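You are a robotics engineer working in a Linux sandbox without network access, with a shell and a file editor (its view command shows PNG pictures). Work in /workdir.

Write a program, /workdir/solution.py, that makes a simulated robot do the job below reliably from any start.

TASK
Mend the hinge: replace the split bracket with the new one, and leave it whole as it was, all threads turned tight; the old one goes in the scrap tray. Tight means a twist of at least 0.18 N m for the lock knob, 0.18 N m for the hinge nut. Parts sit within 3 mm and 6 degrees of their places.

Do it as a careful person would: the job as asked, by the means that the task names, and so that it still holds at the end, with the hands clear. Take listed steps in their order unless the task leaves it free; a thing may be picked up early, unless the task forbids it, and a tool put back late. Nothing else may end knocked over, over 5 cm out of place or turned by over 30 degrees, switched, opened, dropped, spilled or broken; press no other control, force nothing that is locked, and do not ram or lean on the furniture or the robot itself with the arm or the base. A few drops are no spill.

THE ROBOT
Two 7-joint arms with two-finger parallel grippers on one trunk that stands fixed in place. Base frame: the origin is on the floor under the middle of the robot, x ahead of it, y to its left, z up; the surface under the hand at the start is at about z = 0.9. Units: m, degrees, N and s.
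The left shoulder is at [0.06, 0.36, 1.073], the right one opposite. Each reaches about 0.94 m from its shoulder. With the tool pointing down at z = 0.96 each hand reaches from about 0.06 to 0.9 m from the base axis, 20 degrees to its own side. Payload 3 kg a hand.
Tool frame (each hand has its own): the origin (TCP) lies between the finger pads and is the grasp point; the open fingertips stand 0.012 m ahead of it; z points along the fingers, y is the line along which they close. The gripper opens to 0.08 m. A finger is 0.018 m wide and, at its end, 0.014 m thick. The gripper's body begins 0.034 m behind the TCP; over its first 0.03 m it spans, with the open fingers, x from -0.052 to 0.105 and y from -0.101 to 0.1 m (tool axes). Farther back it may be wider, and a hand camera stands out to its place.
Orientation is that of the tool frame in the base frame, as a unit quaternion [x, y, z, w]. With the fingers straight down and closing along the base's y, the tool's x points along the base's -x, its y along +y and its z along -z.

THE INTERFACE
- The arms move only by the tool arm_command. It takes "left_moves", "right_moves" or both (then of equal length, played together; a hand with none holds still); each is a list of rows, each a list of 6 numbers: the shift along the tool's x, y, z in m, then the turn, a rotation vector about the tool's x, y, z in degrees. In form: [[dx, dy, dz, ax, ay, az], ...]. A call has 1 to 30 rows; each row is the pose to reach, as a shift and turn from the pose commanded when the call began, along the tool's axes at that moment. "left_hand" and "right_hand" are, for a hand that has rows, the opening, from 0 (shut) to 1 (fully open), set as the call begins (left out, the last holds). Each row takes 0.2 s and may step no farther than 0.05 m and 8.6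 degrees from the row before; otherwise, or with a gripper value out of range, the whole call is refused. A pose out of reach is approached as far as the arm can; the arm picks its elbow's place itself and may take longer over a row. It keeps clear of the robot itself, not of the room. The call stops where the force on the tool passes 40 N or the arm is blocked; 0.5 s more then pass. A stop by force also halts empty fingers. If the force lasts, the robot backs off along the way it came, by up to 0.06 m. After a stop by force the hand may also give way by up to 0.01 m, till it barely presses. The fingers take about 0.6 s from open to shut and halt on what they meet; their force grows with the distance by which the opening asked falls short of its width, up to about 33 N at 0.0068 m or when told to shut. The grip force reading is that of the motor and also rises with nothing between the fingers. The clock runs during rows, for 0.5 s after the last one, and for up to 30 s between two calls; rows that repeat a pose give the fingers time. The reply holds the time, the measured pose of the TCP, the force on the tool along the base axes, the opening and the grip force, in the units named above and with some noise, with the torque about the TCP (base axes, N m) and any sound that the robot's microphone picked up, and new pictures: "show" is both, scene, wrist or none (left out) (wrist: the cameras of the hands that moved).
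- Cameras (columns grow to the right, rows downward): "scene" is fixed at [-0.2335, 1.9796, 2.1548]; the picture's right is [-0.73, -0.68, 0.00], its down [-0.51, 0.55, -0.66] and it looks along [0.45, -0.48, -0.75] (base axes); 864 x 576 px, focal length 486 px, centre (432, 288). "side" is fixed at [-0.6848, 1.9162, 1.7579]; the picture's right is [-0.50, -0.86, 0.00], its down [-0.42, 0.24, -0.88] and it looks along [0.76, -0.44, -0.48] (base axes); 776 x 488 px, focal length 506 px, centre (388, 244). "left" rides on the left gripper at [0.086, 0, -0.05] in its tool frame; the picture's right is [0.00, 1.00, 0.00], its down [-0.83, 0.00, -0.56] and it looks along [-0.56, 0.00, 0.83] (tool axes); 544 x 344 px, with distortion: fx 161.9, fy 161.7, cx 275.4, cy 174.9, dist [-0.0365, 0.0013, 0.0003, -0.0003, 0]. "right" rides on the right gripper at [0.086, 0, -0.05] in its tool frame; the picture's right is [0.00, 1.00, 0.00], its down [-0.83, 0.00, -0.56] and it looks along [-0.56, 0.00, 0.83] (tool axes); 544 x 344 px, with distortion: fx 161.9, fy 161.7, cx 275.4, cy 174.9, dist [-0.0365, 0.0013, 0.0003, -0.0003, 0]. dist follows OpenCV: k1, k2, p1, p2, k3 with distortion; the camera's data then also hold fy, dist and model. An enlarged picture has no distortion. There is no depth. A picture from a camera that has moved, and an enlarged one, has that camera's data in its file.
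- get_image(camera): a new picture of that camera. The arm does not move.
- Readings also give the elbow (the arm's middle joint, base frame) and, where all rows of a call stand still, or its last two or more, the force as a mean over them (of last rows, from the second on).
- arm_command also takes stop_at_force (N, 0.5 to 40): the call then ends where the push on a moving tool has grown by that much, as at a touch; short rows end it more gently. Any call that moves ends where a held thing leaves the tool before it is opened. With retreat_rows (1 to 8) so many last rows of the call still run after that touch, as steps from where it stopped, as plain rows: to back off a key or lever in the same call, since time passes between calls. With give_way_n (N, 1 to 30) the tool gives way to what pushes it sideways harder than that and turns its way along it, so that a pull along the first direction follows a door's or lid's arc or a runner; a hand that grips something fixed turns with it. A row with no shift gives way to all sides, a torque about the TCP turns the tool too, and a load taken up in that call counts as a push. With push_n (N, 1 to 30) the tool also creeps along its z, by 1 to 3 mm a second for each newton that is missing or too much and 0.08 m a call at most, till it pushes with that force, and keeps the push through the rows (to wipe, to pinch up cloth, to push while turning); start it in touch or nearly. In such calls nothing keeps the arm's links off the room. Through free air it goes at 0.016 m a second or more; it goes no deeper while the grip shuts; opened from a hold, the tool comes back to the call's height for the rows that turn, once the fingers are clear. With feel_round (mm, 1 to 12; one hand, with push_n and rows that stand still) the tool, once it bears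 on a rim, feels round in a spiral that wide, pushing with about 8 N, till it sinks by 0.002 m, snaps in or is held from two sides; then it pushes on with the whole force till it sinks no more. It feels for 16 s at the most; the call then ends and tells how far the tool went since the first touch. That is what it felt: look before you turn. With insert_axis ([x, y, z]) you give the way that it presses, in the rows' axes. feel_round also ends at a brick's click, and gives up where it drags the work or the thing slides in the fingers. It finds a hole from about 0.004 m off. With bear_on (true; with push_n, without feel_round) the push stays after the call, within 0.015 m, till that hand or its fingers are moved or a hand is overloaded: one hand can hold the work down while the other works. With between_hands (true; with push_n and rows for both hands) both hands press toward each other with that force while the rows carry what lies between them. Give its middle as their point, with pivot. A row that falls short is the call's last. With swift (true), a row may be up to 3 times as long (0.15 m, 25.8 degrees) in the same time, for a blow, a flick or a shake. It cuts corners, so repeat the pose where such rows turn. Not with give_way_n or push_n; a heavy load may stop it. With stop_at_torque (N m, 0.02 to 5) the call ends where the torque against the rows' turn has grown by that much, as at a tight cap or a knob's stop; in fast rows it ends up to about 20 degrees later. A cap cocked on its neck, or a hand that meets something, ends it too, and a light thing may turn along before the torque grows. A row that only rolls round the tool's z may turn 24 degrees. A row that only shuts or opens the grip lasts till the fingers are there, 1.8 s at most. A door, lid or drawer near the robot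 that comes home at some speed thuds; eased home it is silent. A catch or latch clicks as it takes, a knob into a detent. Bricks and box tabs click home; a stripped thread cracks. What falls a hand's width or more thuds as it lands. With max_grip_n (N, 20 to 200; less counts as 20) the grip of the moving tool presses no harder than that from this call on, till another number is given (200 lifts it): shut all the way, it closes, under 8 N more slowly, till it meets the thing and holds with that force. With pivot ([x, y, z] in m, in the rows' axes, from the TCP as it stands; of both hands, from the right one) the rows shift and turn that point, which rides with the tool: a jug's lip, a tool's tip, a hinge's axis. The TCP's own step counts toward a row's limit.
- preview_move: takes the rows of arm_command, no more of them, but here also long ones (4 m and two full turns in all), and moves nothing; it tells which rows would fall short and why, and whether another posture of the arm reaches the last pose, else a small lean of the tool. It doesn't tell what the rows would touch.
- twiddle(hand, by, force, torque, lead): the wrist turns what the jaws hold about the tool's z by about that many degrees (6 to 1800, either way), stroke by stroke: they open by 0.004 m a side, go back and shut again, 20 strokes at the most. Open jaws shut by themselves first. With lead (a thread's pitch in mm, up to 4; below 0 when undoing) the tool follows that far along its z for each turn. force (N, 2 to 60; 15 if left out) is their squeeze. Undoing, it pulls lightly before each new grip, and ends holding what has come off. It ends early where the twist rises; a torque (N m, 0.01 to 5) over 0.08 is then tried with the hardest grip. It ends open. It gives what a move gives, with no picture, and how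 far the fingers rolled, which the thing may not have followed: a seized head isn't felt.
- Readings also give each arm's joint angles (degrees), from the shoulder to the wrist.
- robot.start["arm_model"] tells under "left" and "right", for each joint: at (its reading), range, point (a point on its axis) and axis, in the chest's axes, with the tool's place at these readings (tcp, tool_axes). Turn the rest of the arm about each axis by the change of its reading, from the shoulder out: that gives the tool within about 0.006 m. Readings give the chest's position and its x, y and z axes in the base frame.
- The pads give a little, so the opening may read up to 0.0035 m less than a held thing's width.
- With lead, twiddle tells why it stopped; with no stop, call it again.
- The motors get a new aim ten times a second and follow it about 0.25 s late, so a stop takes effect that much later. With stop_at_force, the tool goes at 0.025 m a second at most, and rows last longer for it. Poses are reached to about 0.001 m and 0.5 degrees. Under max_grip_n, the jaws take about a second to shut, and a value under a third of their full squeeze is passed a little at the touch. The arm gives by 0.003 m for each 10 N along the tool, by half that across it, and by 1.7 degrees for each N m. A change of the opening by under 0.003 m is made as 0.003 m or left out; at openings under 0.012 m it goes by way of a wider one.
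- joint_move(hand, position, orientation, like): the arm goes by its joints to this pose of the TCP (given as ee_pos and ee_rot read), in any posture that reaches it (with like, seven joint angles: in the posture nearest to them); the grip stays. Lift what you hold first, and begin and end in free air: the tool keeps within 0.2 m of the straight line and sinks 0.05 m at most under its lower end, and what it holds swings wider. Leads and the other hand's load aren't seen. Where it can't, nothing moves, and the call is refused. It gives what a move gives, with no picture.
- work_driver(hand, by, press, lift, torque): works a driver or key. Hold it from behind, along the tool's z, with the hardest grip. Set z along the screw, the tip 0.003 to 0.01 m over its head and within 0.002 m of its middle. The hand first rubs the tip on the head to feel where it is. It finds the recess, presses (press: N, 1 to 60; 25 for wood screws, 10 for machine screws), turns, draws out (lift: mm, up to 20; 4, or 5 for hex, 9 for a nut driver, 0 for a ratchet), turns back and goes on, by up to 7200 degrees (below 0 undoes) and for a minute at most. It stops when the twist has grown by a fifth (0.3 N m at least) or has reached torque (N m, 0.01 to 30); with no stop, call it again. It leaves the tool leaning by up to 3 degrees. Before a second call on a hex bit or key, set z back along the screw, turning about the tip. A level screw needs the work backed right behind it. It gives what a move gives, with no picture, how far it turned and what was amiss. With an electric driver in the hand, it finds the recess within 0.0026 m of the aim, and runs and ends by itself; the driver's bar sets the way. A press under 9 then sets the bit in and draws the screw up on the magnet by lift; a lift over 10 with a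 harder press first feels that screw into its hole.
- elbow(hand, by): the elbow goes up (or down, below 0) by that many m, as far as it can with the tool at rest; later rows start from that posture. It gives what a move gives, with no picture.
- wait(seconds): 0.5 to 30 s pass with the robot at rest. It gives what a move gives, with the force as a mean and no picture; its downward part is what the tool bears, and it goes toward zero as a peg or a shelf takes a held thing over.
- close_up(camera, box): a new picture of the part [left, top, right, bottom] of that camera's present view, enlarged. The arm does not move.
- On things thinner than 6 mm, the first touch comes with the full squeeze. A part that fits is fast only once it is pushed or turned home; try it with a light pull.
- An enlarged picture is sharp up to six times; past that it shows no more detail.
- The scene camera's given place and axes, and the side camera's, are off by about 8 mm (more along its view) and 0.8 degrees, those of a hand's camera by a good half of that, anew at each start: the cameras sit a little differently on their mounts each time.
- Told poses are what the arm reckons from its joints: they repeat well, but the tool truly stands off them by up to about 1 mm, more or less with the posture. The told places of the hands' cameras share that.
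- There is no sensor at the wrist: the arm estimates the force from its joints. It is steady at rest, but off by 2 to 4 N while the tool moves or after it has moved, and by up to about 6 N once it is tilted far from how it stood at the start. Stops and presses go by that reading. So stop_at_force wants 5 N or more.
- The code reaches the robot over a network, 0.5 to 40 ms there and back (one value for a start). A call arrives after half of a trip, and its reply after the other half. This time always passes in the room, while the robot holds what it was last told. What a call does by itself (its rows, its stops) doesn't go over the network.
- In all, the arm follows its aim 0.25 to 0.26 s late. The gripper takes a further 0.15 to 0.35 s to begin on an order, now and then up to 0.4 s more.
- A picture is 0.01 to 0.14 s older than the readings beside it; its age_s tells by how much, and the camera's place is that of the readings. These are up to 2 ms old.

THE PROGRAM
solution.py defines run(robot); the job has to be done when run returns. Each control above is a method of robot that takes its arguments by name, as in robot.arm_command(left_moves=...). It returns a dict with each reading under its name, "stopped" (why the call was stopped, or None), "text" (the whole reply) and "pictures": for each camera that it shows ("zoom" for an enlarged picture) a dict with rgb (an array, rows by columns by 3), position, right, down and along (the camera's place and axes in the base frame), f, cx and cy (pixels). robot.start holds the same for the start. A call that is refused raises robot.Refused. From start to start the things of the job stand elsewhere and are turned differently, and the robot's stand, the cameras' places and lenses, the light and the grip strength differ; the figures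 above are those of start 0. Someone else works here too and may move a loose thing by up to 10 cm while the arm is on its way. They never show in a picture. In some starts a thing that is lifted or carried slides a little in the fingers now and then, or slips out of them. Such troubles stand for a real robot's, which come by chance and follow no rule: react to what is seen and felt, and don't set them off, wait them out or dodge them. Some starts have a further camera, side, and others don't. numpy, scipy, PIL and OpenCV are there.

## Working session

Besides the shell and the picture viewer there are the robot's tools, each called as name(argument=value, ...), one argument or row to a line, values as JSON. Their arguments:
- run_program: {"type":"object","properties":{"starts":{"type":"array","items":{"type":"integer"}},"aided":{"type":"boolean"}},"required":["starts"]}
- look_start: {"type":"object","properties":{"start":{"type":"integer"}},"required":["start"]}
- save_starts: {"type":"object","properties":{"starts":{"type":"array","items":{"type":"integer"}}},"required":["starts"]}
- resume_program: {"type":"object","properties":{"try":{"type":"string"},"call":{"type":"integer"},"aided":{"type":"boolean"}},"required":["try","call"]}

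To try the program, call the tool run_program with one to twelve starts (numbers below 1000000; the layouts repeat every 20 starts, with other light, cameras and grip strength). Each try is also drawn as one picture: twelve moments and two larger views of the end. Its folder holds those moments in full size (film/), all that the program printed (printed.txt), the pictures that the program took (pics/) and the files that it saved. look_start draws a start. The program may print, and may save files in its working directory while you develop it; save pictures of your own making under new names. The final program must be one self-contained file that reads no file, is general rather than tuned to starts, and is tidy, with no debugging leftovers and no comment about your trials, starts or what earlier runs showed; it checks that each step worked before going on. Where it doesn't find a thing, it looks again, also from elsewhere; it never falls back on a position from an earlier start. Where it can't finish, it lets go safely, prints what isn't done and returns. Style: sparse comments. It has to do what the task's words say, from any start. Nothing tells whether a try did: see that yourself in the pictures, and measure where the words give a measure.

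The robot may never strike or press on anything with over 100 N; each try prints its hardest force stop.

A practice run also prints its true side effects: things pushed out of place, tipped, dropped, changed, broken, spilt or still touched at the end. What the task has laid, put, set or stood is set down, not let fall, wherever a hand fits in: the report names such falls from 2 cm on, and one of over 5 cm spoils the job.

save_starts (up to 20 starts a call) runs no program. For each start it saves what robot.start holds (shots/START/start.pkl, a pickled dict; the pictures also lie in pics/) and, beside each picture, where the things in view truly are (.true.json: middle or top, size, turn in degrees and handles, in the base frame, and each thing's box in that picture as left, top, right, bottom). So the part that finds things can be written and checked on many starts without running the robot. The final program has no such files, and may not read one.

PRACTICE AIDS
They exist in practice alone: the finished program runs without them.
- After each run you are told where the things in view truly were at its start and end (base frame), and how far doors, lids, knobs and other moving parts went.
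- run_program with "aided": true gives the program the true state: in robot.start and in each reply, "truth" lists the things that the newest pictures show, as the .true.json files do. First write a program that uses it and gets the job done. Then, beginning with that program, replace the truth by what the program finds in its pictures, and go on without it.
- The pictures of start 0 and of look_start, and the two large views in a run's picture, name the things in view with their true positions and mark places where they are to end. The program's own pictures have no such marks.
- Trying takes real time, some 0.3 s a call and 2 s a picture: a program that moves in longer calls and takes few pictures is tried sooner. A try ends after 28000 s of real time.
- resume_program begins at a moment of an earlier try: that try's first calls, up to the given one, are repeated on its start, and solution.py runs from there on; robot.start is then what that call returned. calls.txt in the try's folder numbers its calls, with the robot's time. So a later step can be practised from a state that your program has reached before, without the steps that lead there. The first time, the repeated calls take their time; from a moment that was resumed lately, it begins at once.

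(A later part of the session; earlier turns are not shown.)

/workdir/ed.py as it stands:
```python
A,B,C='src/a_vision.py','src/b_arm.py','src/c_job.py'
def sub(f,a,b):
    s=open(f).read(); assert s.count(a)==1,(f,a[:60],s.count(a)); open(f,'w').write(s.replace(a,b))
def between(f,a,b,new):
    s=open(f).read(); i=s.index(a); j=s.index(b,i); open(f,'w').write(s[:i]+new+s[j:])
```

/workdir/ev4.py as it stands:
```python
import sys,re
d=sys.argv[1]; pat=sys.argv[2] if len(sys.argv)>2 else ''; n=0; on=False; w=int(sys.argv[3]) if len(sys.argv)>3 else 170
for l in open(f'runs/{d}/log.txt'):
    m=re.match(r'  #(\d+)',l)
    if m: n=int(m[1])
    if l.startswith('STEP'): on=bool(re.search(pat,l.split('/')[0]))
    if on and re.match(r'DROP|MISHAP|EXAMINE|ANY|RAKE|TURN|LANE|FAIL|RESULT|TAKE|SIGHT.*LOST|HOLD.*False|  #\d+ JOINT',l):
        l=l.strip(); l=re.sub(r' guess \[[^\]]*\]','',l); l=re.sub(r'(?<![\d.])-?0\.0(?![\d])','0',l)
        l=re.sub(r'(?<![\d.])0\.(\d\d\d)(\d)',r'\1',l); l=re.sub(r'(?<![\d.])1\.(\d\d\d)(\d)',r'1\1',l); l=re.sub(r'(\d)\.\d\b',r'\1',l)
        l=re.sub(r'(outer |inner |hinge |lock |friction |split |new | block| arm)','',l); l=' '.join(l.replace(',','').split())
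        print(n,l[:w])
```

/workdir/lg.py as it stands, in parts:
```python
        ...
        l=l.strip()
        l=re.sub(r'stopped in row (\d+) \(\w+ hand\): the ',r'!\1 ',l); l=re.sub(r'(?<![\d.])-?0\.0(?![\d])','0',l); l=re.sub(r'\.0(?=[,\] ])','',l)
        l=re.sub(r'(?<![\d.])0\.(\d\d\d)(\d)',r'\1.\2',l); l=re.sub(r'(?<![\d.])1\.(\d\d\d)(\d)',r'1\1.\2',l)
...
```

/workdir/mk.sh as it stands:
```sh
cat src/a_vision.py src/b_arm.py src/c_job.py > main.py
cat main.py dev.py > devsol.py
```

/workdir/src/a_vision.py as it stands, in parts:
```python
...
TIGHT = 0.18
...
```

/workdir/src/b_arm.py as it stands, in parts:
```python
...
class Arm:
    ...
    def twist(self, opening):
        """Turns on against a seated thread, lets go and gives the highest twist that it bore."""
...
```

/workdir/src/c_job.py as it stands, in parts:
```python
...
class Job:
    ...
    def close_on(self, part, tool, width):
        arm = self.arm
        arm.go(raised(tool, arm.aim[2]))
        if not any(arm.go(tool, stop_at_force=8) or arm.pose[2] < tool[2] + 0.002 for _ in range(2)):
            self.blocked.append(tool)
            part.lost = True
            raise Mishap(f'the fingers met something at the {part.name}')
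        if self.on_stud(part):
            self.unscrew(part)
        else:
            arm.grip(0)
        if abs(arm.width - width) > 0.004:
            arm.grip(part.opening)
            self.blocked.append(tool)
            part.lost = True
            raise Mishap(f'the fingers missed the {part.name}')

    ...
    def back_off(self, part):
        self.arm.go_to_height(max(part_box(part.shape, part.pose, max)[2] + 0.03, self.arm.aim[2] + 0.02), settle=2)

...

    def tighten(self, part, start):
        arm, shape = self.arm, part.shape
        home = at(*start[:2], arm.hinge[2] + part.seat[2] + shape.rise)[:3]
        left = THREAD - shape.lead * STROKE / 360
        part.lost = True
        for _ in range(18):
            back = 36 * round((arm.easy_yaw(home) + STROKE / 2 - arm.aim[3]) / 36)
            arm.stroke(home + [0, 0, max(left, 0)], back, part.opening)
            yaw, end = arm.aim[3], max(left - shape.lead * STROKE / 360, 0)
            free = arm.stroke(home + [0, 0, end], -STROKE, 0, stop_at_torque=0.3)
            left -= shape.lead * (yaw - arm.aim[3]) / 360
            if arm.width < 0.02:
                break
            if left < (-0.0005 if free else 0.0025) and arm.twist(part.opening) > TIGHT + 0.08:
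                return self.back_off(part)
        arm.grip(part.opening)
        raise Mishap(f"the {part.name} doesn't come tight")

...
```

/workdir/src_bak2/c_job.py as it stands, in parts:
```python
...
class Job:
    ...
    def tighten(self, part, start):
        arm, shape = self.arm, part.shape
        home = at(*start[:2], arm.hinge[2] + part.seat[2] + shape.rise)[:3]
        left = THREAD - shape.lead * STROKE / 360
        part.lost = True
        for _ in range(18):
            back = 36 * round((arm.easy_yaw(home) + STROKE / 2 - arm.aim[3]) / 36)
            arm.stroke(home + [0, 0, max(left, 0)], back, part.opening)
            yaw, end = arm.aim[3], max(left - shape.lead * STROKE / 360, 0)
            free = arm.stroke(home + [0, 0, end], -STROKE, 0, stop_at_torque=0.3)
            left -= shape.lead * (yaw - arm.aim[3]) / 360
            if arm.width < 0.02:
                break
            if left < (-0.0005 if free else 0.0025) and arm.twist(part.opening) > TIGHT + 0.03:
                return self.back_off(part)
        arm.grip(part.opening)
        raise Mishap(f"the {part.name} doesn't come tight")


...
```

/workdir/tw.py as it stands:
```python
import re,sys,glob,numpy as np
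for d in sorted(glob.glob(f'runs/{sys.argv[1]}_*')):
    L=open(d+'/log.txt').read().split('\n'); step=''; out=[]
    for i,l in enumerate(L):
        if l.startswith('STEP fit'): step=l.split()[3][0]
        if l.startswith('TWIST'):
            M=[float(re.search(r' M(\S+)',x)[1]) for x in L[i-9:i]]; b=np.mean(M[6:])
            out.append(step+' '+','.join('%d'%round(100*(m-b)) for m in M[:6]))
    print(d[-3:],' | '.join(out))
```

run_program(
  starts=[120,121,122,124,125,126,127,128,129,134],
  aided=true,
)

```text
start 120: the program ran to its end; ended at 1146 s after 691 calls; force stops 0; side effects: hinge knob on the floor; picture: runs/016_start120/film.png
truly, at the start (base frame, m): bracket middle [0.543, 0.31, 0.914], turned -132.0 degrees; spacer block middle [0.605, 0.047, 0.959], turned -90.0 degrees; handle arm middle [0.605, -0.114, 0.963], turned -90.0 degrees; hinge cheek middle [0.605, 0.014, 0.974], turned -90.0 degrees; lock knob middle [0.605, -0.042, 0.99], turned -90.0 degrees; hinge nut middle [0.605, 0.018, 0.986], turned -90.0 degrees; hinge nut middle [0.605, 0.076, 0.986], turned -90.0 degrees; split bracket middle [0.605, 0.037, 0.934], turned -90.0 degrees; hinge scrap top [0.54, -0.39, 0.904], turned -90.0 degrees; scrap tray middle [0.54, -0.39, 0.915], turned -90.0 degrees; hinge stand middle [0.605, 0.015, 0.943], turned -90.0 degrees; sanding block middle [0.77, -0.3, 0.915], turned -10.0 degrees; cracked cart bracket middle [0.78, 0.251, 0.919], turned -82.0 degrees; black filler strip middle [0.8, -0.196, 0.907], turned 9.0 degrees; black filler strip middle [0.8, -0.174, 0.907], turned 6.0 degrees; black filler strip middle [0.8, -0.152, 0.907], turned 3.0 degrees
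truly, at the end (base frame, m): bracket middle [0.605, 0.036, 0.934], turned -90.0 degrees; friction ring middle [0.605, -0.041, 0.952], turned -90.0 degrees; spacer block middle [0.605, 0.046, 0.959], turned -90.0 degrees; handle arm middle [0.605, -0.114, 0.963], turned -90.0 degrees; hinge cheek middle [0.605, 0.013, 0.974], turned -90.0 degrees; lock knob middle [-0.579, 0.707, 0.011], turned -168.0 degrees; hinge nut middle [0.48, 0.165, 0.908], turned 168.0 degrees; hinge nut middle [0.519, 0.165, 0.908], turned 169.0 degrees; split bracket middle [0.542, -0.391, 0.918], turned -90.0 degrees; hinge scrap top [0.54, -0.39, 0.904], turned -90.0 degrees; vice screw bar middle [0.362, 0.775, 0.952], turned to 0.0 degrees (shut 0.0, open 200.0); vice jaw middle [0.473, 0.775, 0.977], slid to 0.0 (shut 0.0, open 0.08); scrap tray middle [0.54, -0.39, 0.915], turned -90.0 degrees
truly, parts that move: vice screw bar turns from 0 (shut) to 200 (open) degrees: 0 at the start, 0 to 0 on the way, 0 at the end; vice jaw slides from 0 (shut) to 80 (open) mm: 0 at the start, 0 to 0 on the way, 0 at the end; welder switch turns from -25 (shut) to 25 (open) degrees: -25 at the start, -25 to -25 on the way, -25 at the end
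t 1146 t-bloc:ok1 t-arm:ok1 s-brac:ok1 f-knob:FAIL

start 121: the program ran to its end; ended at 1341 s after 837 calls; force stops 0; side effects: none; picture: runs/016_start121/film.png
truly, at the start (base frame, m): bracket middle [0.522, 0.402, 0.914], turned 26.0 degrees; friction ring middle [0.605, -0.04, 0.952], turned -90.0 degrees; spacer block middle [0.605, 0.047, 0.959], turned -90.0 degrees; handle arm middle [0.605, -0.114, 0.963], turned -90.0 degrees; hinge cheek middle [0.605, 0.014, 0.974], turned -90.0 degrees; lock knob middle [0.605, -0.042, 0.99], turned -90.0 degrees; hinge nut middle [0.605, 0.018, 0.986], turned -90.0 degrees; hinge nut middle [0.605, 0.076, 0.986], turned -90.0 degrees; split bracket middle [0.605, 0.037, 0.934], turned -90.0 degrees; hinge scrap top [0.54, -0.39, 0.904], turned -90.0 degrees; hinge stand middle [0.605, 0.015, 0.943], turned -90.0 degrees; scrap tray middle [0.54, -0.39, 0.915], turned -90.0 degrees; cracked cart bracket middle [0.78, 0.251, 0.919], turned -82.0 degrees; sanding block middle [0.77, -0.3, 0.915], turned -10.0 degrees; black filler strip middle [0.8, -0.174, 0.907], turned 6.0 degrees; black filler strip middle [0.8, -0.152, 0.907], turned 3.0 degrees
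truly, at the end (base frame, m): bracket middle [0.605, 0.037, 0.934], turned -90.0 degrees; friction ring middle [0.605, -0.039, 0.952], turned -90.0 degrees; spacer block middle [0.605, 0.047, 0.959], turned -90.0 degrees; handle arm middle [0.605, -0.114, 0.963], turned -90.0 degrees; hinge cheek middle [0.605, 0.014, 0.974], turned -90.0 degrees; lock knob middle [0.604, -0.041, 0.989], turned -123.0 degrees; hinge nut middle [0.605, 0.018, 0.986], turned -56.0 degrees; hinge nut middle [0.605, 0.076, 0.986], turned -111.0 degrees; split bracket middle [0.54, -0.391, 0.918], turned -90.0 degrees; hinge scrap top [0.54, -0.39, 0.904], turned -90.0 degrees; vice screw bar middle [0.362, 0.775, 0.952], turned to 0.0 degrees (shut 0.0, open 200.0); vice jaw middle [0.473, 0.775, 0.977], slid to 0.0 (shut 0.0, open 0.08); scrap tray middle [0.54, -0.39, 0.915], turned -90.0 degrees
truly, parts that move: vice screw bar turns from 0 (shut) to 200 (open) degrees: 0 at the start, 0 to 0 on the way, 0 at the end; vice jaw slides from 0 (shut) to 80 (open) mm: 0 at the start, 0 to 0 on the way, 0 at the end
t 1341 t-nut:ok1 t-knob:ok4 t-chee:ok2 f-nut:ok2 -56.0>-56.0 -123.0>-123.0

start 122: the program ran to its end; ended at 1136 s after 722 calls; force stops 0; side effects: none; picture: runs/016_start122/film.png
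truly, at the start (base frame, m): bracket middle [0.498, 0.278, 0.914], turned 100.0 degrees; spacer block middle [0.605, -0.003, 0.959], turned -90.0 degrees; handle arm middle [0.605, -0.164, 0.963], turned -90.0 degrees; hinge cheek middle [0.605, -0.036, 0.974], turned -90.0 degrees; lock knob middle [0.605, -0.092, 0.99], turned -90.0 degrees; hinge nut middle [0.605, -0.032, 0.986], turned -90.0 degrees; hinge nut middle [0.605, 0.026, 0.986], turned -90.0 degrees; split bracket middle [0.605, -0.013, 0.934], turned -90.0 degrees; hinge scrap top [0.54, -0.44, 0.904], turned -90.0 degrees; cracked cart bracket middle [0.78, 0.201, 0.919], turned -82.0 degrees; sanding block middle [0.77, -0.35, 0.915], turned -10.0 degrees; scrap tray middle [0.54, -0.44, 0.915], turned -90.0 degrees; black filler strip middle [0.8, -0.246, 0.907], turned 9.0 degrees; black filler strip middle [0.8, -0.224, 0.907], turned 6.0 degrees; black filler strip middle [0.8, -0.202, 0.907], turned 3.0 degrees; pale plywood board middle [0.8, -0.213, 0.903], turned -90.0 degrees
truly, at the end (base frame, m): bracket middle [0.606, -0.013, 0.934], turned -90.0 degrees; friction ring middle [0.605, -0.09, 0.952], turned 105.0 degrees; spacer block middle [0.606, -0.003, 0.959], turned -90.0 degrees; handle arm middle [0.604, -0.164, 0.963], turned -90.0 degrees; hinge cheek middle [0.605, -0.036, 0.974], turned -90.0 degrees; lock knob middle [0.606, -0.091, 0.989], turned -47.0 degrees; hinge nut middle [0.605, -0.032, 0.986], turned -49.0 degrees; hinge nut middle [0.605, 0.026, 0.986], turned -7.0 degrees; split bracket middle [0.54, -0.441, 0.918], turned -90.0 degrees; hinge scrap top [0.54, -0.44, 0.904], turned -90.0 degrees; vice screw bar middle [0.362, 0.725, 0.952], turned to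 0.0 degrees (shut 0.0, open 200.0); vice jaw middle [0.473, 0.725, 0.977], slid to 0.0 (shut 0.0, open 0.08); scrap tray middle [0.54, -0.44, 0.915], turned -90.0 degrees
truly, parts that move: vice screw bar turns from 0 (shut) to 200 (open) degrees: 0 at the start, 0 to 0 on the way, 0 at the end; vice jaw slides from 0 (shut) to 80 (open) mm: 0 at the start, 0 to 0 on the way, 0 at the end
t 1131 t-bloc:ok1 t-ring:ok1 f-bloc:ok1 f-knob:ok1 -49.0>-49.0 -47.0>-47.0

start 124: the program ran to its end; ended at 1890 s after 1048 calls; force stops 2, the hardest at 40 N; side effects: none; picture: runs/016_start124/film.png
truly, at the start (base frame, m): bracket middle [0.565, 0.256, 0.914], turned 103.0 degrees; friction ring middle [0.505, -0.04, 0.952], turned -90.0 degrees; spacer block middle [0.505, 0.047, 0.959], turned -90.0 degrees; handle arm middle [0.505, -0.114, 0.963], turned -90.0 degrees; hinge cheek middle [0.505, 0.014, 0.974], turned -90.0 degrees; lock knob middle [0.505, -0.042, 0.99], turned -90.0 degrees; hinge nut middle [0.505, 0.018, 0.986], turned -90.0 degrees; hinge nut middle [0.505, 0.076, 0.986], turned -90.0 degrees; split bracket middle [0.505, 0.037, 0.934], turned -90.0 degrees; hinge scrap top [0.44, -0.39, 0.904], turned -90.0 degrees; cracked cart bracket middle [0.68, 0.251, 0.919], turned -82.0 degrees; black filler strip middle [0.7, -0.174, 0.907], turned 6.0 degrees; black filler strip middle [0.7, -0.196, 0.907], turned 9.0 degrees; black filler strip middle [0.7, -0.152, 0.907], turned 3.0 degrees; black filler strip middle [0.7, -0.13, 0.907], turned 0.0 degrees; sanding block middle [0.67, -0.3, 0.915], turned -10.0 degrees
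truly, at the end (base frame, m): bracket middle [0.504, 0.037, 0.934], turned -90.0 degrees; friction ring middle [0.505, -0.04, 0.952], turned -89.0 degrees; spacer block middle [0.505, 0.046, 0.959], turned 90.0 degrees; handle arm middle [0.505, -0.114, 0.963], turned -90.0 degrees; hinge cheek middle [0.505, 0.014, 0.974], turned -90.0 degrees; lock knob middle [0.505, -0.039, 0.989], turned 93.0 degrees; hinge nut middle [0.505, 0.018, 0.986], turned -42.0 degrees; hinge nut middle [0.505, 0.076, 0.986], turned 161.0 degrees; split bracket middle [0.441, -0.391, 0.918], turned -90.0 degrees; hinge scrap top [0.44, -0.39, 0.904], turned -90.0 degrees; scrap tray middle [0.44, -0.39, 0.915], turned -90.0 degrees; vice jaw middle [0.373, 0.775, 0.977], slid to 0.0 (shut 0.0, open 0.08); vice screw bar middle [0.262, 0.775, 0.952], turned to 0.0 degrees (shut 0.0, open 200.0); centre punch middle [0.648, 0.5, 0.906], turned -10.0 degrees; burred long bolt middle [0.68, 0.44, 0.906], turned 5.0 degrees
truly, parts that move: vice jaw slides from 0 (shut) to 80 (open) mm: 0 at the start, 0 to 0 on the way, 0 at the end; vice screw bar turns from 0 (shut) to 200 (open) degrees: 0 at the start, 0 to 0 on the way, 0 at the end
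t 1890 t-knob:ok1 t-chee:ok2 t-bloc:ok2 s-brac:ok7 f-brac:ok1 f-arm:ok1 f-nut:ok1 -41.0>-42.0 93.0>93.0

start 125: the program ran to its end; ended at 1096 s after 681 calls; force stops 1, the hardest at 40 N; side effects: none; picture: runs/016_start125/film.png
truly, at the start (base frame, m): bracket middle [0.681, -0.117, 0.914], turned 83.0 degrees; friction ring middle [0.605, -0.09, 0.952], turned -90.0 degrees; spacer block middle [0.605, -0.003, 0.959], turned -90.0 degrees; handle arm middle [0.605, -0.164, 0.963], turned -90.0 degrees; hinge cheek middle [0.605, -0.036, 0.974], turned -90.0 degrees; lock knob middle [0.605, -0.092, 0.99], turned -90.0 degrees; hinge nut middle [0.605, -0.032, 0.986], turned -90.0 degrees; hinge nut middle [0.605, 0.026, 0.986], turned -90.0 degrees; split bracket middle [0.605, -0.013, 0.934], turned -90.0 degrees; hinge scrap top [0.54, -0.44, 0.904], turned -90.0 degrees; scrap tray middle [0.54, -0.44, 0.915], turned -90.0 degrees; hinge stand middle [0.605, -0.035, 0.943], turned -90.0 degrees; sanding block middle [0.77, -0.35, 0.915], turned -10.0 degrees; cracked cart bracket middle [0.78, 0.201, 0.919], turned -82.0 degrees; black filler strip middle [0.8, -0.246, 0.907], turned 9.0 degrees; black filler strip middle [0.8, -0.224, 0.907], turned 6.0 degrees
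truly, at the end (base frame, m): bracket middle [0.605, -0.013, 0.934], turned -90.0 degrees; friction ring middle [0.605, -0.091, 0.952], turned -90.0 degrees; spacer block middle [0.605, -0.004, 0.959], turned -91.0 degrees; handle arm middle [0.605, -0.164, 0.963], turned -90.0 degrees; hinge cheek middle [0.605, -0.037, 0.974], turned -90.0 degrees; lock knob middle [0.606, -0.091, 0.989], turned -11.0 degrees; hinge nut middle [0.605, -0.032, 0.986], turned 136.0 degrees; hinge nut middle [0.605, 0.026, 0.986], turned 19.0 degrees; split bracket middle [0.542, -0.441, 0.918], turned -90.0 degrees; hinge scrap top [0.54, -0.44, 0.904], turned -90.0 degrees; vice screw bar middle [0.362, 0.725, 0.952], turned to 0.0 degrees (shut 0.0, open 200.0); vice jaw middle [0.473, 0.725, 0.977], slid to 0.0 (shut 0.0, open 0.08); scrap tray middle [0.54, -0.44, 0.915], turned -90.0 degrees
truly, parts that move: vice screw bar turns from 0 (shut) to 200 (open) degrees: 0 at the start, 0 to 0 on the way, 0 at the end; vice jaw slides from 0 (shut) to 80 (open) mm: 0 at the start, 0 to 0 on the way, 0 at the end
t 1096 f-tray:ok1 t-nut:ok1 f-chee:ok1 f-knob:ok1 136.0>136.0 -11.0>-11.0

start 126: the program ran to its end; ended at 590 s after 346 calls; force stops 0; side effects: none; picture: runs/016_start126/film.png
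truly, at the start (base frame, m): bracket middle [0.572, 0.29, 0.914], turned -144.0 degrees; friction ring middle [0.555, -0.04, 0.952], turned -90.0 degrees; spacer block middle [0.555, 0.047, 0.959], turned -90.0 degrees; handle arm middle [0.555, -0.113, 0.963], turned -90.0 degrees; hinge cheek middle [0.555, 0.014, 0.974], turned -90.0 degrees; lock knob middle [0.555, -0.041, 0.99], turned -90.0 degrees; hinge nut middle [0.555, 0.018, 0.986], turned -90.0 degrees; hinge nut middle [0.555, 0.076, 0.986], turned -90.0 degrees; split bracket middle [0.555, 0.037, 0.934], turned -90.0 degrees; hinge scrap top [0.49, -0.39, 0.904], turned -90.0 degrees; sanding block middle [0.72, -0.3, 0.915], turned -10.0 degrees; black filler strip middle [0.75, -0.196, 0.907], turned 9.0 degrees; black filler strip middle [0.75, -0.174, 0.907], turned 6.0 degrees; black filler strip middle [0.75, -0.152, 0.907], turned 3.0 degrees; pale plywood board middle [0.75, -0.163, 0.903], turned -90.0 degrees; hinge stand middle [0.555, 0.015, 0.943], turned -90.0 degrees
truly, at the end (base frame, m): bracket middle [0.572, 0.29, 0.914], turned -144.0 degrees; friction ring middle [0.554, -0.04, 0.952], turned -90.0 degrees; spacer block middle [0.441, 0.132, 0.911], turned 180.0 degrees; handle arm middle [0.571, -0.243, 0.91], turned -175.0 degrees; hinge cheek middle [0.407, 0.014, 0.904], turned -90.0 degrees; lock knob middle [0.431, 0.25, 0.911], turned -36.0 degrees; hinge nut middle [0.429, 0.184, 0.908], turned 12.0 degrees; hinge nut middle [0.469, 0.185, 0.908], turned 170.0 degrees; split bracket middle [0.555, 0.037, 0.934], turned -90.0 degrees; hinge scrap top [0.49, -0.39, 0.904], turned -90.0 degrees; vice jaw middle [0.423, 0.775, 0.977], slid to 0.0 (shut 0.0, open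 0.08); scrap tray middle [0.49, -0.39, 0.915], turned -90.0 degrees; vice screw bar middle [0.312, 0.775, 0.952], turned to 0.0 degrees (shut 0.0, open 200.0); centre punch middle [0.698, 0.5, 0.906], turned -10.0 degrees
truly, parts that move: vice jaw slides from 0 (shut) to 80 (open) mm: 0 at the start, 0 to 0 on the way, 0 at the end; vice screw bar turns from 0 (shut) to 200 (open) degrees: 0 at the start, 0 to 0 on the way, 0 at the end
t 590 t-nut:ok1 t-bloc:ok1 t-arm:FAIL

start 127: the program ran to its end; ended at 552 s after 307 calls; force stops 0; side effects: none; picture: runs/016_start127/film.png
truly, at the start (base frame, m): bracket middle [0.399, 0.338, 0.914], turned -88.0 degrees; spacer block middle [0.505, 0.097, 0.959], turned -90.0 degrees; handle arm middle [0.505, -0.064, 0.963], turned -90.0 degrees; hinge cheek middle [0.505, 0.064, 0.974], turned -90.0 degrees; lock knob middle [0.505, 0.008, 0.99], turned -90.0 degrees; hinge nut middle [0.505, 0.068, 0.986], turned -90.0 degrees; hinge nut middle [0.505, 0.126, 0.986], turned -90.0 degrees; split bracket middle [0.505, 0.087, 0.934], turned -90.0 degrees; hinge scrap top [0.44, -0.34, 0.904], turned -90.0 degrees; cracked cart bracket middle [0.68, 0.301, 0.919], turned -82.0 degrees; burred long bolt middle [0.68, 0.49, 0.906], turned 5.0 degrees; scrap tray middle [0.44, -0.34, 0.915], turned -90.0 degrees; centre punch middle [0.648, 0.55, 0.906], turned -10.0 degrees; sanding block middle [0.67, -0.25, 0.915], turned -10.0 degrees; spring clamp middle [0.802, 0.428, 0.912], turned -90.0 degrees; black filler strip middle [0.7, -0.146, 0.907], turned 9.0 degrees
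truly, at the end (base frame, m): bracket middle [0.399, 0.338, 0.914], turned -88.0 degrees; friction ring middle [0.505, 0.01, 0.952], turned -90.0 degrees; spacer block middle [0.505, 0.097, 0.959], turned -90.0 degrees; handle arm middle [0.505, -0.064, 0.963], turned -90.0 degrees; hinge cheek middle [0.505, 0.064, 0.974], turned -90.0 degrees; lock knob middle [0.505, 0.008, 0.99], turned -90.0 degrees; hinge nut middle [0.453, 0.069, 0.913], turned 90.0 degrees; hinge nut middle [0.421, 0.175, 0.908], turned -178.0 degrees; split bracket middle [0.505, 0.087, 0.934], turned -90.0 degrees; hinge scrap top [0.44, -0.34, 0.904], turned -90.0 degrees; scrap tray middle [0.44, -0.34, 0.915], turned -90.0 degrees; vice jaw middle [0.373, 0.825, 0.977], slid to 0.0 (shut 0.0, open 0.08); vice screw bar middle [0.262, 0.825, 0.952], turned to 0.0 degrees (shut 0.0, open 200.0); centre punch middle [0.648, 0.55, 0.906], turned -10.0 degrees; burred long bolt middle [0.68, 0.49, 0.906], turned 5.0 degrees
truly, parts that move: vice jaw slides from 0 (shut) to 80 (open) mm: 0 at the start, 0 to 0 on the way, 0 at the end; vice screw bar turns from 0 (shut) to 200 (open) degrees: 0 at the start, 0 to 0 on the way, 0 at the end; welder switch turns from -25 (shut) to 25 (open) degrees: -25 at the start, -25 to -25 on the way, -25 at the end
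t 552 f-brac:ok1 t-nut:FAIL

start 128: the program ran to its end; ended at 1418 s after 834 calls; force stops 0; side effects: none; picture: runs/016_start128/film.png
truly, at the start (base frame, m): bracket middle [0.481, 0.404, 0.914], turned -33.0 degrees; spacer block middle [0.505, 0.097, 0.959], turned -90.0 degrees; handle arm middle [0.505, -0.064, 0.963], turned -90.0 degrees; hinge cheek middle [0.505, 0.064, 0.974], turned -90.0 degrees; lock knob middle [0.505, 0.008, 0.99], turned -90.0 degrees; hinge nut middle [0.505, 0.068, 0.986], turned -90.0 degrees; hinge nut middle [0.505, 0.126, 0.986], turned -90.0 degrees; split bracket middle [0.505, 0.087, 0.934], turned -90.0 degrees; hinge scrap top [0.44, -0.34, 0.904], turned -90.0 degrees; sanding block middle [0.67, -0.25, 0.915], turned -10.0 degrees; black filler strip middle [0.7, -0.146, 0.907], turned 9.0 degrees; black filler strip middle [0.7, -0.124, 0.907], turned 6.0 degrees; black filler strip middle [0.7, -0.102, 0.907], turned 3.0 degrees; pale plywood board middle [0.7, -0.113, 0.903], turned -90.0 degrees; black filler strip middle [0.7, -0.08, 0.907], turned 0.0 degrees; cracked cart bracket middle [0.68, 0.301, 0.919], turned -82.0 degrees
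truly, at the end (base frame, m): bracket middle [0.505, 0.087, 0.934], turned -90.0 degrees; friction ring middle [0.504, 0.009, 0.952], turned -91.0 degrees; spacer block middle [0.504, 0.096, 0.959], turned -90.0 degrees; handle arm middle [0.505, -0.063, 0.963], turned -90.0 degrees; hinge cheek middle [0.505, 0.064, 0.974], turned -90.0 degrees; lock knob middle [0.505, 0.011, 0.99], turned 73.0 degrees; hinge nut middle [0.505, 0.068, 0.986], turned -72.0 degrees; hinge nut middle [0.505, 0.126, 0.986], turned -16.0 degrees; split bracket middle [0.442, -0.341, 0.918], turned -90.0 degrees; hinge scrap top [0.44, -0.34, 0.904], turned -90.0 degrees; scrap tray middle [0.44, -0.34, 0.915], turned -90.0 degrees; vice jaw middle [0.373, 0.825, 0.977], slid to 0.0 (shut 0.0, open 0.08); vice screw bar middle [0.262, 0.825, 0.952], turned to 0.0 degrees (shut 0.0, open 200.0); centre punch middle [0.648, 0.55, 0.906], turned -10.0 degrees; burred long bolt middle [0.68, 0.49, 0.906], turned 5.0 degrees
truly, parts that move: vice jaw slides from 0 (shut) to 80 (open) mm: 0 at the start, 0 to 0 on the way, 0 at the end; vice screw bar turns from 0 (shut) to 200 (open) degrees: 0 at the start, 0 to 0 on the way, 0 at the end
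t 1418 t-nut:ok1 t-knob:ok1 t-chee:ok2 t-bloc:ok2 g-fell:ok2 f-chee:ok1 -72.0>-72.0 113.0>73.0

start 129: the program ran to its end; ended at 709 s after 386 calls; force stops 0; side effects: none; picture: runs/016_start129/film.png
truly, at the start (base frame, m): bracket middle [0.382, 0.547, 0.914], turned -75.0 degrees; friction ring middle [0.455, 0.06, 0.952], turned -90.0 degrees; spacer block middle [0.455, 0.147, 0.959], turned -90.0 degrees; handle arm middle [0.455, -0.014, 0.963], turned -90.0 degrees; hinge cheek middle [0.455, 0.114, 0.974], turned -90.0 degrees; lock knob middle [0.455, 0.058, 0.99], turned -90.0 degrees; hinge nut middle [0.455, 0.118, 0.986], turned -90.0 degrees; hinge nut middle [0.455, 0.176, 0.986], turned -90.0 degrees; split bracket middle [0.455, 0.137, 0.934], turned -90.0 degrees; hinge scrap top [0.39, -0.29, 0.904], turned -90.0 degrees; black filler strip middle [0.65, -0.052, 0.907], turned 3.0 degrees; black filler strip middle [0.65, -0.074, 0.907], turned 6.0 degrees; black filler strip middle [0.65, -0.03, 0.907], turned 0.0 degrees; black filler strip middle [0.65, -0.096, 0.907], turned 9.0 degrees; pale plywood board middle [0.65, -0.063, 0.903], turned -90.0 degrees; hinge stand middle [0.455, 0.115, 0.943], turned -90.0 degrees
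truly, at the end (base frame, m): bracket middle [0.382, 0.547, 0.914], turned -75.0 degrees; friction ring middle [0.455, 0.059, 0.952], turned -90.0 degrees; spacer block middle [0.455, 0.146, 0.959], turned -90.0 degrees; handle arm middle [0.455, -0.014, 0.963], turned -90.0 degrees; hinge cheek middle [0.455, 0.113, 0.974], turned -90.0 degrees; lock knob middle [0.309, 0.408, 0.911], turned -66.0 degrees; hinge nut middle [0.328, 0.284, 0.908], turned 20.0 degrees; hinge nut middle [0.357, 0.213, 0.908], turned 158.0 degrees; split bracket middle [0.455, 0.137, 0.934], turned -90.0 degrees; hinge scrap top [0.39, -0.29, 0.904], turned -90.0 degrees; scrap tray middle [0.39, -0.29, 0.915], turned -90.0 degrees; centre punch middle [0.598, 0.6, 0.906], turned -10.0 degrees; burred long bolt middle [0.63, 0.54, 0.906], turned 5.0 degrees; cracked cart bracket middle [0.63, 0.351, 0.919], turned -82.0 degrees; vice jaw middle [0.323, 0.875, 0.977], slid to 0.0 (shut 0.0, open 0.08)
truly, parts that move: vice jaw slides from 0 (shut) to 80 (open) mm: 0 at the start, 0 to 0 on the way, 0 at the end; vice screw bar turns from 0 (shut) to 200 (open) degrees: 0 at the start, 0 to 0 on the way, 0 at the end
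t 706 t-nut:ok1 t-knob:FAIL

start 134: the program ran to its end; ended at 1643 s after 978 calls; force stops 0; side effects: none; picture: runs/016_start134/film.png
truly, at the start (base frame, m): bracket middle [0.569, 0.468, 0.914], turned 61.0 degrees; friction ring middle [0.655, 0.06, 0.952], turned -90.0 degrees; spacer block middle [0.655, 0.147, 0.959], turned -90.0 degrees; handle arm middle [0.655, -0.014, 0.963], turned -90.0 degrees; hinge cheek middle [0.655, 0.114, 0.974], turned -90.0 degrees; lock knob middle [0.655, 0.058, 0.99], turned -90.0 degrees; hinge nut middle [0.655, 0.118, 0.986], turned -90.0 degrees; hinge nut middle [0.655, 0.176, 0.986], turned -90.0 degrees; split bracket middle [0.655, 0.137, 0.934], turned -90.0 degrees; hinge scrap top [0.59, -0.29, 0.904], turned -90.0 degrees; scrap tray middle [0.59, -0.29, 0.915], turned -90.0 degrees; hinge stand middle [0.655, 0.115, 0.943], turned -90.0 degrees; sanding block middle [0.82, -0.2, 0.915], turned -10.0 degrees
truly, at the end (base frame, m): bracket middle [0.656, 0.137, 0.934], turned -90.0 degrees; friction ring middle [0.655, 0.06, 0.952], turned -5.0 degrees; spacer block middle [0.656, 0.147, 0.959], turned -90.0 degrees; handle arm middle [0.655, -0.014, 0.963], turned -90.0 degrees; hinge cheek middle [0.655, 0.113, 0.974], turned -90.0 degrees; lock knob middle [0.654, 0.061, 0.989], turned 140.0 degrees; hinge nut middle [0.515, 0.271, 0.913], turned 90.0 degrees; hinge nut middle [0.569, 0.284, 0.908], turned -42.0 degrees; split bracket middle [0.592, -0.291, 0.918], turned -90.0 degrees; hinge scrap top [0.59, -0.29, 0.904], turned -90.0 degrees; vice screw bar middle [0.412, 0.875, 0.952], turned to 0.0 degrees (shut 0.0, open 200.0); scrap tray middle [0.59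, -0.29, 0.915], turned -90.0 degrees
truly, parts that move: vice screw bar turns from 0 (shut) to 200 (open) degrees: 0 at the start, 0 to 0 on the way, 0 at the end; vice jaw slides from 0 (shut) to 80 (open) mm: 0 at the start, 0 to 0 on the way, 0 at the end; welder switch turns from -25 (shut) to 25 (open) degrees: -25 at the start, -25 to -25 on the way, -25 at the end
t 1643 t-nut:ok1 t-nut:ok1 t-knob:ok2 t-chee:ok2 t-arm:ok1 g-fell:ok2 f-ring:ok1 f-arm:ok1 f-chee:ok5 f-nut:FAIL
```

```bash
cd /workdir; python3 tw.py 016; grep -h "^PROBE" runs/016_start12[58]/log.txt | grep -v TRUE | cut -c1-330; awk '/^STEP fit the lock/{p=1} /^STEP fit the inner/{p=0} p' runs/016_start128/log.txt | tail -32 | sed -E 's/ -> \[[0-9.-]+ [0-9.-]+ / [/; s/\[-?0\.0, -?0\.0, /[/; s/ J[-0-9,]+//; s/-?0\.0, -?0\.0, //; s/ -?0\.[0-9] -?0\.[0-9]\]/]/; s/stopped in row/stop/; s/\.0, /,/g' | cut -c1-120
```

```text
120 
121 l 53,62,69,78,96,74 | i 49,57,34,24,22,17 | o 62,46,34,31,33,34
122 l 53,30,56,49,73,53 | i 59,54,29,14,25,50 | o 26,35,41,31,9,2
124 l 37,22,38,57,72,84 | i 27,24,19,6,-2,25 | o 27,38,28,9,12,13
125 l 29,12,38,41,61,41 | i 24,13,25,11,23,29 | o 14,-3,7,38,32,18
126 
127 
128 l 28,-5,14,15,33,10 | i 27,48,40,36,26,13 | o 31,50,30,13,13,4
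129 
134 l 43,41,49,48,80,104
PROBE the twist at the wrist rose to the torque asked for | time_s: 1064.0 left_ee_pos: [0.6047, -0.0311, 0.9955] left_ee_rot: [0.701, 0.713, -0.001, 0.002] left_force: [-2.4, -2.5, 0.9] left_mean force: [-2.44, -2.23, 0.84] left_moment: [0.35, -0.08, -0.16] left_grip_width: 0.0398 left_grip_force: 0.1 left_joint angles: [-10.9,
PROBE the twist at the wrist rose to the torque asked for | time_s: 1087.3 left_ee_pos: [0.6052, -0.0899, 1.0004] left_ee_rot: [0.862, 0.507, 0.0, 0.0] left_force: [-2.7, -1.4, 0.5] left_mean force: [-2.83, -1.88, 0.39] left_moment: [0.03, -0.23, -0.06] left_grip_width: 0.0632 left_grip_force: 0.2 left_joint angles: [-2.0, 48.4,
PROBE None | time_s: 1392.6 left_ee_pos: [0.5047, 0.0672, 0.9961] left_ee_rot: [0.859, 0.512, 0.004, -0.002] left_force: [0.5, -0.5, 0.1] left_mean force: [0.47, -0.02, -0.11] left_moment: [0.07, 0.08, 0.04] left_grip_width: 0.0399 left_grip_force: 0.0 left_joint angles: [-70.6, -11.2, 102.6, 126.9, 13.4, 51.5, -94.6] left_elbow
PROBE None | time_s: 1409.5 left_ee_pos: [0.5051, 0.0093, 1.0017] left_ee_rot: [0.803, 0.595, -0.001, 0.001] left_force: [-0.2, 0.1, 1.5] left_mean force: [0.1, -0.27, 1.05] left_moment: [-0.03, -0.08, -0.31] left_grip_width: 0.0636 left_grip_force: 0.1 left_joint angles: [-75.3, -20.8, 109.4, 118.8, 23.8, 56.4, -85.2] left_elbo
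  #679 1114s l 12r [0.5, -0.8, 0.3, 94.5]  [1.0082 | 150.8] w41.1 F [-0,5,4.0] M-0.08 
  #680 1115s l 1r [-3.7, 0.0]  [1.0082 | 150.8] w41.1 F [1,2,-5.0] M-0.11 
FREE False
  #681 1118s l 12r [0.6, -0.2, 4.2, -252.0] {'hand': 0.66} [1.0065 | 43.4] w53.1 F [1,-1,2.0] M-0.04 
  #682 1122s l 12r [0.9, 252.0] {'torque': 0.3, 'hand': 0.0} [1.0056 | 150.7] w41.1 F [4,-2,1.0] M-0.02 
  #683 1126s l 12r [0,-252.0] {'hand': 0.66} [1.0060 | 43.3] w53.1 F [2,-1,-2.0] M-0.02 
  #684 1129s l 12r [0.9, 252.0] {'torque': 0.3, 'hand': 0.0} [1.0051 | 150.7] w41.1 F [3,-3,1.0] M-0.05 
  #685 1132s l 12r [0,-252.0] {'hand': 0.66} [1.0046 | 43.5] w53.1 F [2,-0,1.0] M-0.07 
  #686 1136s l 12r [0.9, 252.0] {'torque': 0.3, 'hand': 0.0} [1.0037 | 150.5] w41.1 F [4,1,-1.0] M0.04 
  #687 1139s l 12r [0,-252.0] {'hand': 0.66} [1.0042 | 43.4] w53.1 F [1,-0,-1.0] M-0.06 
  #688 1142s l 12r [0.9, 252.0] {'torque': 0.3, 'hand': 0.0} [1.0033 | 150.9] w41.1 F [1,1,-0.0] M-0.10 
  #689 1146s l 12r [0,-252.0] {'hand': 0.66} [1.0031 | 43.4] w53.1 F [1,-0,0.0] M-0.05 
  #690 1149s l 12r [0.9, 252.0] {'torque': 0.3, 'hand': 0.0} [1.0023 | 150.6] w41.4 F [2,0,1.0] M-0.19 
  #691 1152s l 12r [0,-252.0] {'hand': 0.66} [1.0025 | 43.3] w53.4 F [2,-0,-0.0] M-0.18 
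  #692 1158s l 12r [0.8, 252.0] {'torque': 0.3, 'hand': 0.0} [1.0017 | 150.6] w41.1 F [4,-2,-0.0] M-0.14 
  #693 1161s l 12r [0,-252.0] {'hand': 0.66} [1.0016 | 43.3] w53.1 F [1,-0,0.0] M-0.02 
  #694 1164s l 12r [0,252.0] {'torque': 0.3, 'hand': 0.0} [1.0008 | 150.5] w41.4 F [2,2,1.0] M0.02 
  #695 1165s l 1r [0,6.0]  [1.0008 | 145.0] w41.4 F [-2,5,1.0] M0.11 
  #696 1166s l 1r [0,6.0]  [1.0008 | 139.1] w41.4 F [-0,3,0.0] M-0.22 
  #697 1167s l 1r [0,6.0]  [1.0008 | 133.0] w41.4 F [0,1,0.0] M-0.03 
  #698 1168s l 1r [0,6.0]  [1.0008 | 127.0] w41.4 F [-2,2,-1.0] M-0.02 
  #699 1169s l 1r [0,6.0]  [1.0007 | 121.1] w41.4 F [0,-1,1.0] M0.16 
  #700 1170s l 1r [0,6.0]  [1.0007 | 115.2] w41.4 F [1,-2,-0.0] M-0.07 
  #701 1172s l 1r [0,0.0] {'hand': 0.66} [1.0016 | 115.1] w53.4 F [1,-2,1.0] M-0.18 
  #702 1173s l 1r [0,0.0] {'hand': 0.66} [1.0015 | 115.1] w53.4 F [1,-2,1.0] M-0.17 
  #703 1174s l 1r [0,0.0] {'hand': 0.66} [1.0015 | 115.1] w53.4 F [1,-2,1.0] M-0.16 
TWIST 0.31
  #704 1175s l 3r [-36,0.0]  [1.0369 | 115.1] w53.4 F [1,-1,1.0] M0.00 
  #705 picture
SIGHT lock knob 0.89  [0.5044 0.0103 0.9783 | -67.0] was [0.5049 0.0096 0.9783 | -90.0 -0.0 -0.0] mid [0.5044 0.0103 0.9
HINGE left [0.5047 0.0099 0.9003 | 90.0]
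RESULT fit the lock knob ok0 []
```

```bash
cd /workdir && cat > e16.py <<'EOF'
from ed import *
sub(C,"""        part.lost = True
        for _ in range(18):""","""        part.lost, twists = True, [0]
        for _ in range(20):""")
sub(C,"""            if left < (-0.0005 if free else 0.0025) and arm.twist(part.opening) > TIGHT + 0.03:
                return self.back_off(part)
""","""            twists.append(arm.twist(part.opening) if left < (-0.0005 if free else 0.0025) else 0)
            if min(twists[-2:]) > TIGHT + 0.07 or twists[-1] > 3 * TIGHT:
                return self.back_off(part)
""")
sub(C,"""    def tighten(self, part, start):
""","""    def tighten(self, part, start):
        \"\"\"Runs the fastener down. The felt twist is noisy: it has to be well over the mark, or over it twice running.\"\"\"
""")
EOF
python3 e16.py; sh mk.sh; grep -h "^DROP" runs/016_start120/log.txt | tail -1; python3 ev4.py 016_start126 'handle' 140 | tail -9; echo; python3 ev4.py 016_start127 'nut' 140 | tail -16; echo; python3 ev4.py 016_start129 'knob' 140 | tail -18; echo;  python3 ev4.py 016_start134 'fit the inner' 140 | tail -18
```

```text
DROP lock knob at [319. 128.  95.] -> [320.  48.  20.] yaw 101.0 tilt 90
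341 MISHAP no place for the handle
341 MISHAP no place for the handle
341 MISHAP no place for the handle
341 MISHAP no place for the handle
341 MISHAP no place for the handle
341 MISHAP no place for the handle
341 MISHAP no place for the handle
341 FAIL no place for the handle
342 RESULT take off the handle FAIL ['#288 slipped out of fingers' '#341 no place for handle' '#341 no place for handle' '#341 no place for hand

260 ANY 0.50 [544 029 923 | -179 70 -179] flat 0.30
260 EXAMINE nut 0.30- [620 058 920 | 89 0 0] mid [620 058 928] TRUE [0.453 0.069 0.913] yaw 90 tilt 90
267 ANY 0.50 [339 -195 916 | -179 67 -0] flat 0.39
267 EXAMINE nut 0.39- [403 -117 899 | 89 0 0] mid [ 403 -117 907] TRUE [0.453 0.069 0.913] yaw 90 tilt 90
274 ANY 0.94 [420 175 900 | 59 0 0] flat 0.46
274 EXAMINE nut 0.46 [421 175 923 | -135 -2 178] mid [420 175 915] TRUE [0.421 0.175 0.908] yaw -178 tilt 0
281 ANY 0.94 [420 175 900 | 30 0 0] flat 0.36
281 EXAMINE nut 0.36- [422 176 926 | -135 -2 178] mid [422 176 918] TRUE [0.421 0.175 0.908] yaw -178 tilt 0
288 ANY 0.57 [685 -117 932 | 90 77 -0] flat 0.39
288 EXAMINE nut 0.39 [685 -117 932 | 90 77 -0] mid [ 685 -109 0.934 ] TRUE [0.453 0.069 0.913] yaw 90 tilt 90
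295 ANY 0.36 [694 -097 932 | 90 89 0] flat 0.33
295 EXAMINE nut 0.33- [678 -115 907 | 90 73 2] mid [ 678 -107 909] TRUE [0.453 0.069 0.913] yaw 90 tilt 90
305 ANY 0.55 [691 333 931 | 0 49 179] flat 0.34
305 EXAMINE nut 0.34- [620 252 913 | 89 0 0] mid [620 252 921] TRUE [0.421 0.175 0.908] yaw -178 tilt 0
305 FAIL the nut wasn't found
305 RESULT take off the nut FAIL ['#223 slipped out of fingers']

315 TURN_UP knob [310 409 923 | 87 0 180]
328 MISHAP out of reach
332 #332 JOINT left [-27 -39 -0 136 -0 83 -14] None
338 ANY 1.00 [309 410 891 | 101 0 0] flat 1.00
338 EXAMINE knob 1.00 [309 410 923 | -42 0 180] mid [309 410 911] TRUE [0.311 0.41 0.911] yaw -6 tilt 180
345 ANY 0.93 [309 411 923 | 29 0 179] flat 0.93
345 EXAMINE knob 0.93 [309 410 923 | 29 0 180] mid [309 410 911] TRUE [0.311 0.41 0.911] yaw -6 tilt 180
346 TURN_UP knob [309 410 923 | 29 0 180]
359 MISHAP out of reach
363 #363 JOINT left [-26 -39 -1 136 -0 83 -14] None
369 ANY 0.99 [308 409 891 | 113 0 0] flat 0.99
369 EXAMINE knob 0.99 [308 409 923 | 113 0 180] mid [308 409 911] TRUE [0.309 0.408 0.911] yaw -66 tilt 180
376 ANY 0.94 [308 409 890 | -102 0 0] flat 0.93
376 EXAMINE knob 0.93 [308 409 923 | -174 0 180] mid [308 0.409 911] TRUE [0.309 0.408 0.911] yaw -66 tilt 180
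377 TURN_UP knob [308 409 923 | -174 0 180]
382 MISHAP out of reach
382 FAIL too many mishaps (dev)
382 RESULT take off the knob FAIL ['#205 slipped out of fingers' '#222 turn' '#235 out of reach' '#239 jm' '#253 turn' '#266 out of reach' '#270

928 ANY 0.98 [569 284 899 | 45 0 0] flat 0.32
928 EXAMINE nut 0.32- [574 288 915 | -150 -9 177] mid [0.573 0.288 907] TRUE [0.569 0.284 0.908] yaw -42 tilt 0
935 ANY 0.97 [569 284 900 | 121 0 0] flat 0.97
935 EXAMINE nut 0.97 [567 283 923 | -105 6 -173] mid [568 283 0.916 ] TRUE [0.569 0.284 0.908] yaw -42 tilt 0
942 ANY 0.98 [569 284 899 | 135 0 0] flat 0.58
942 EXAMINE nut 0.58- [569 284 915 | -104 16 -173] mid [570 286 908] TRUE [0.569 0.284 0.908] yaw -42 tilt 0
949 ANY 0.48 [485 032 913 | 179 61 -0] flat 0.35
949 EXAMINE nut 0.35- [547 130 919 | 90 0 0] mid [547 130 927] TRUE [0.515 0.271 0.913] yaw 90 tilt 90
955 ANY 0.56 [470 426 914 | 180 64 178] flat 0.33
955 EXAMINE nut 0.33- [557 493 909 | 90 0 0] mid [557 0.493 917] TRUE [0.569 0.284 0.908] yaw -42 tilt 0
962 ANY 0.56 [841 380 931 | 0 47 174] flat 0.33
962 EXAMINE nut 0.33- [770 304 917 | 90 0 0] mid [770 304 925] TRUE [0.569 0.284 0.908] yaw -42 tilt 0
969 ANY 0.51 [696 098 911 | 0 88 177] flat 0.35
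969 EXAMINE nut 0.35- [768 134 914 | 90 0 0] mid [768 0.134 922] TRUE [0.569 0.284 0.908] yaw -42 tilt 0
976 ANY 0.51 [804 518 910 | 81 89 -10] flat 0.26
976 EXAMINE nut 0.26- [770 481 899 | 90 0 0] mid [770 481 907] TRUE [0.569 0.284 0.908] yaw -42 tilt 0
976 FAIL the nut wasn't found
976 RESULT fit the nut FAIL ['#845 slipped out of fingers' '#861 rake' '#890 turn']Traceback (most recent call last):
  File "/workdir/e16.py", line 5, in <module>
    sub(C,"""            if left < (-0.0005 if free else 0.0025) and arm.twist(part.opening) > TIGHT + 0.03:
    ~~~^^^^^^^^^^^^^^^^^^^^^^^^^^^^^^^^^^^^^^^^^^^^^^^^^^^^^^^^^^^^^^^^^^^^^^^^^^^^^^^^^^^^^^^^^^^^^^^^^^^^^
                    return self.back_off(part)
                    ^^^^^^^^^^^^^^^^^^^^^^^^^^
    ...<2 lines>...
                    return self.back_off(part)
                    ^^^^^^^^^^^^^^^^^^^^^^^^^^
    """)
    ^^^^
  File "/workdir/ed.py", line 3, in sub
    s=open(f).read(); assert s.count(a)==1,(f,a[:60],s.count(a)); open(f,'w').write(s.replace(a,b))
                             ^^^^^^^^^^^^^
AssertionError: ('src/c_job.py', '            if left < (-0.0005 if free else 0.0025) and arm.', 0)
```

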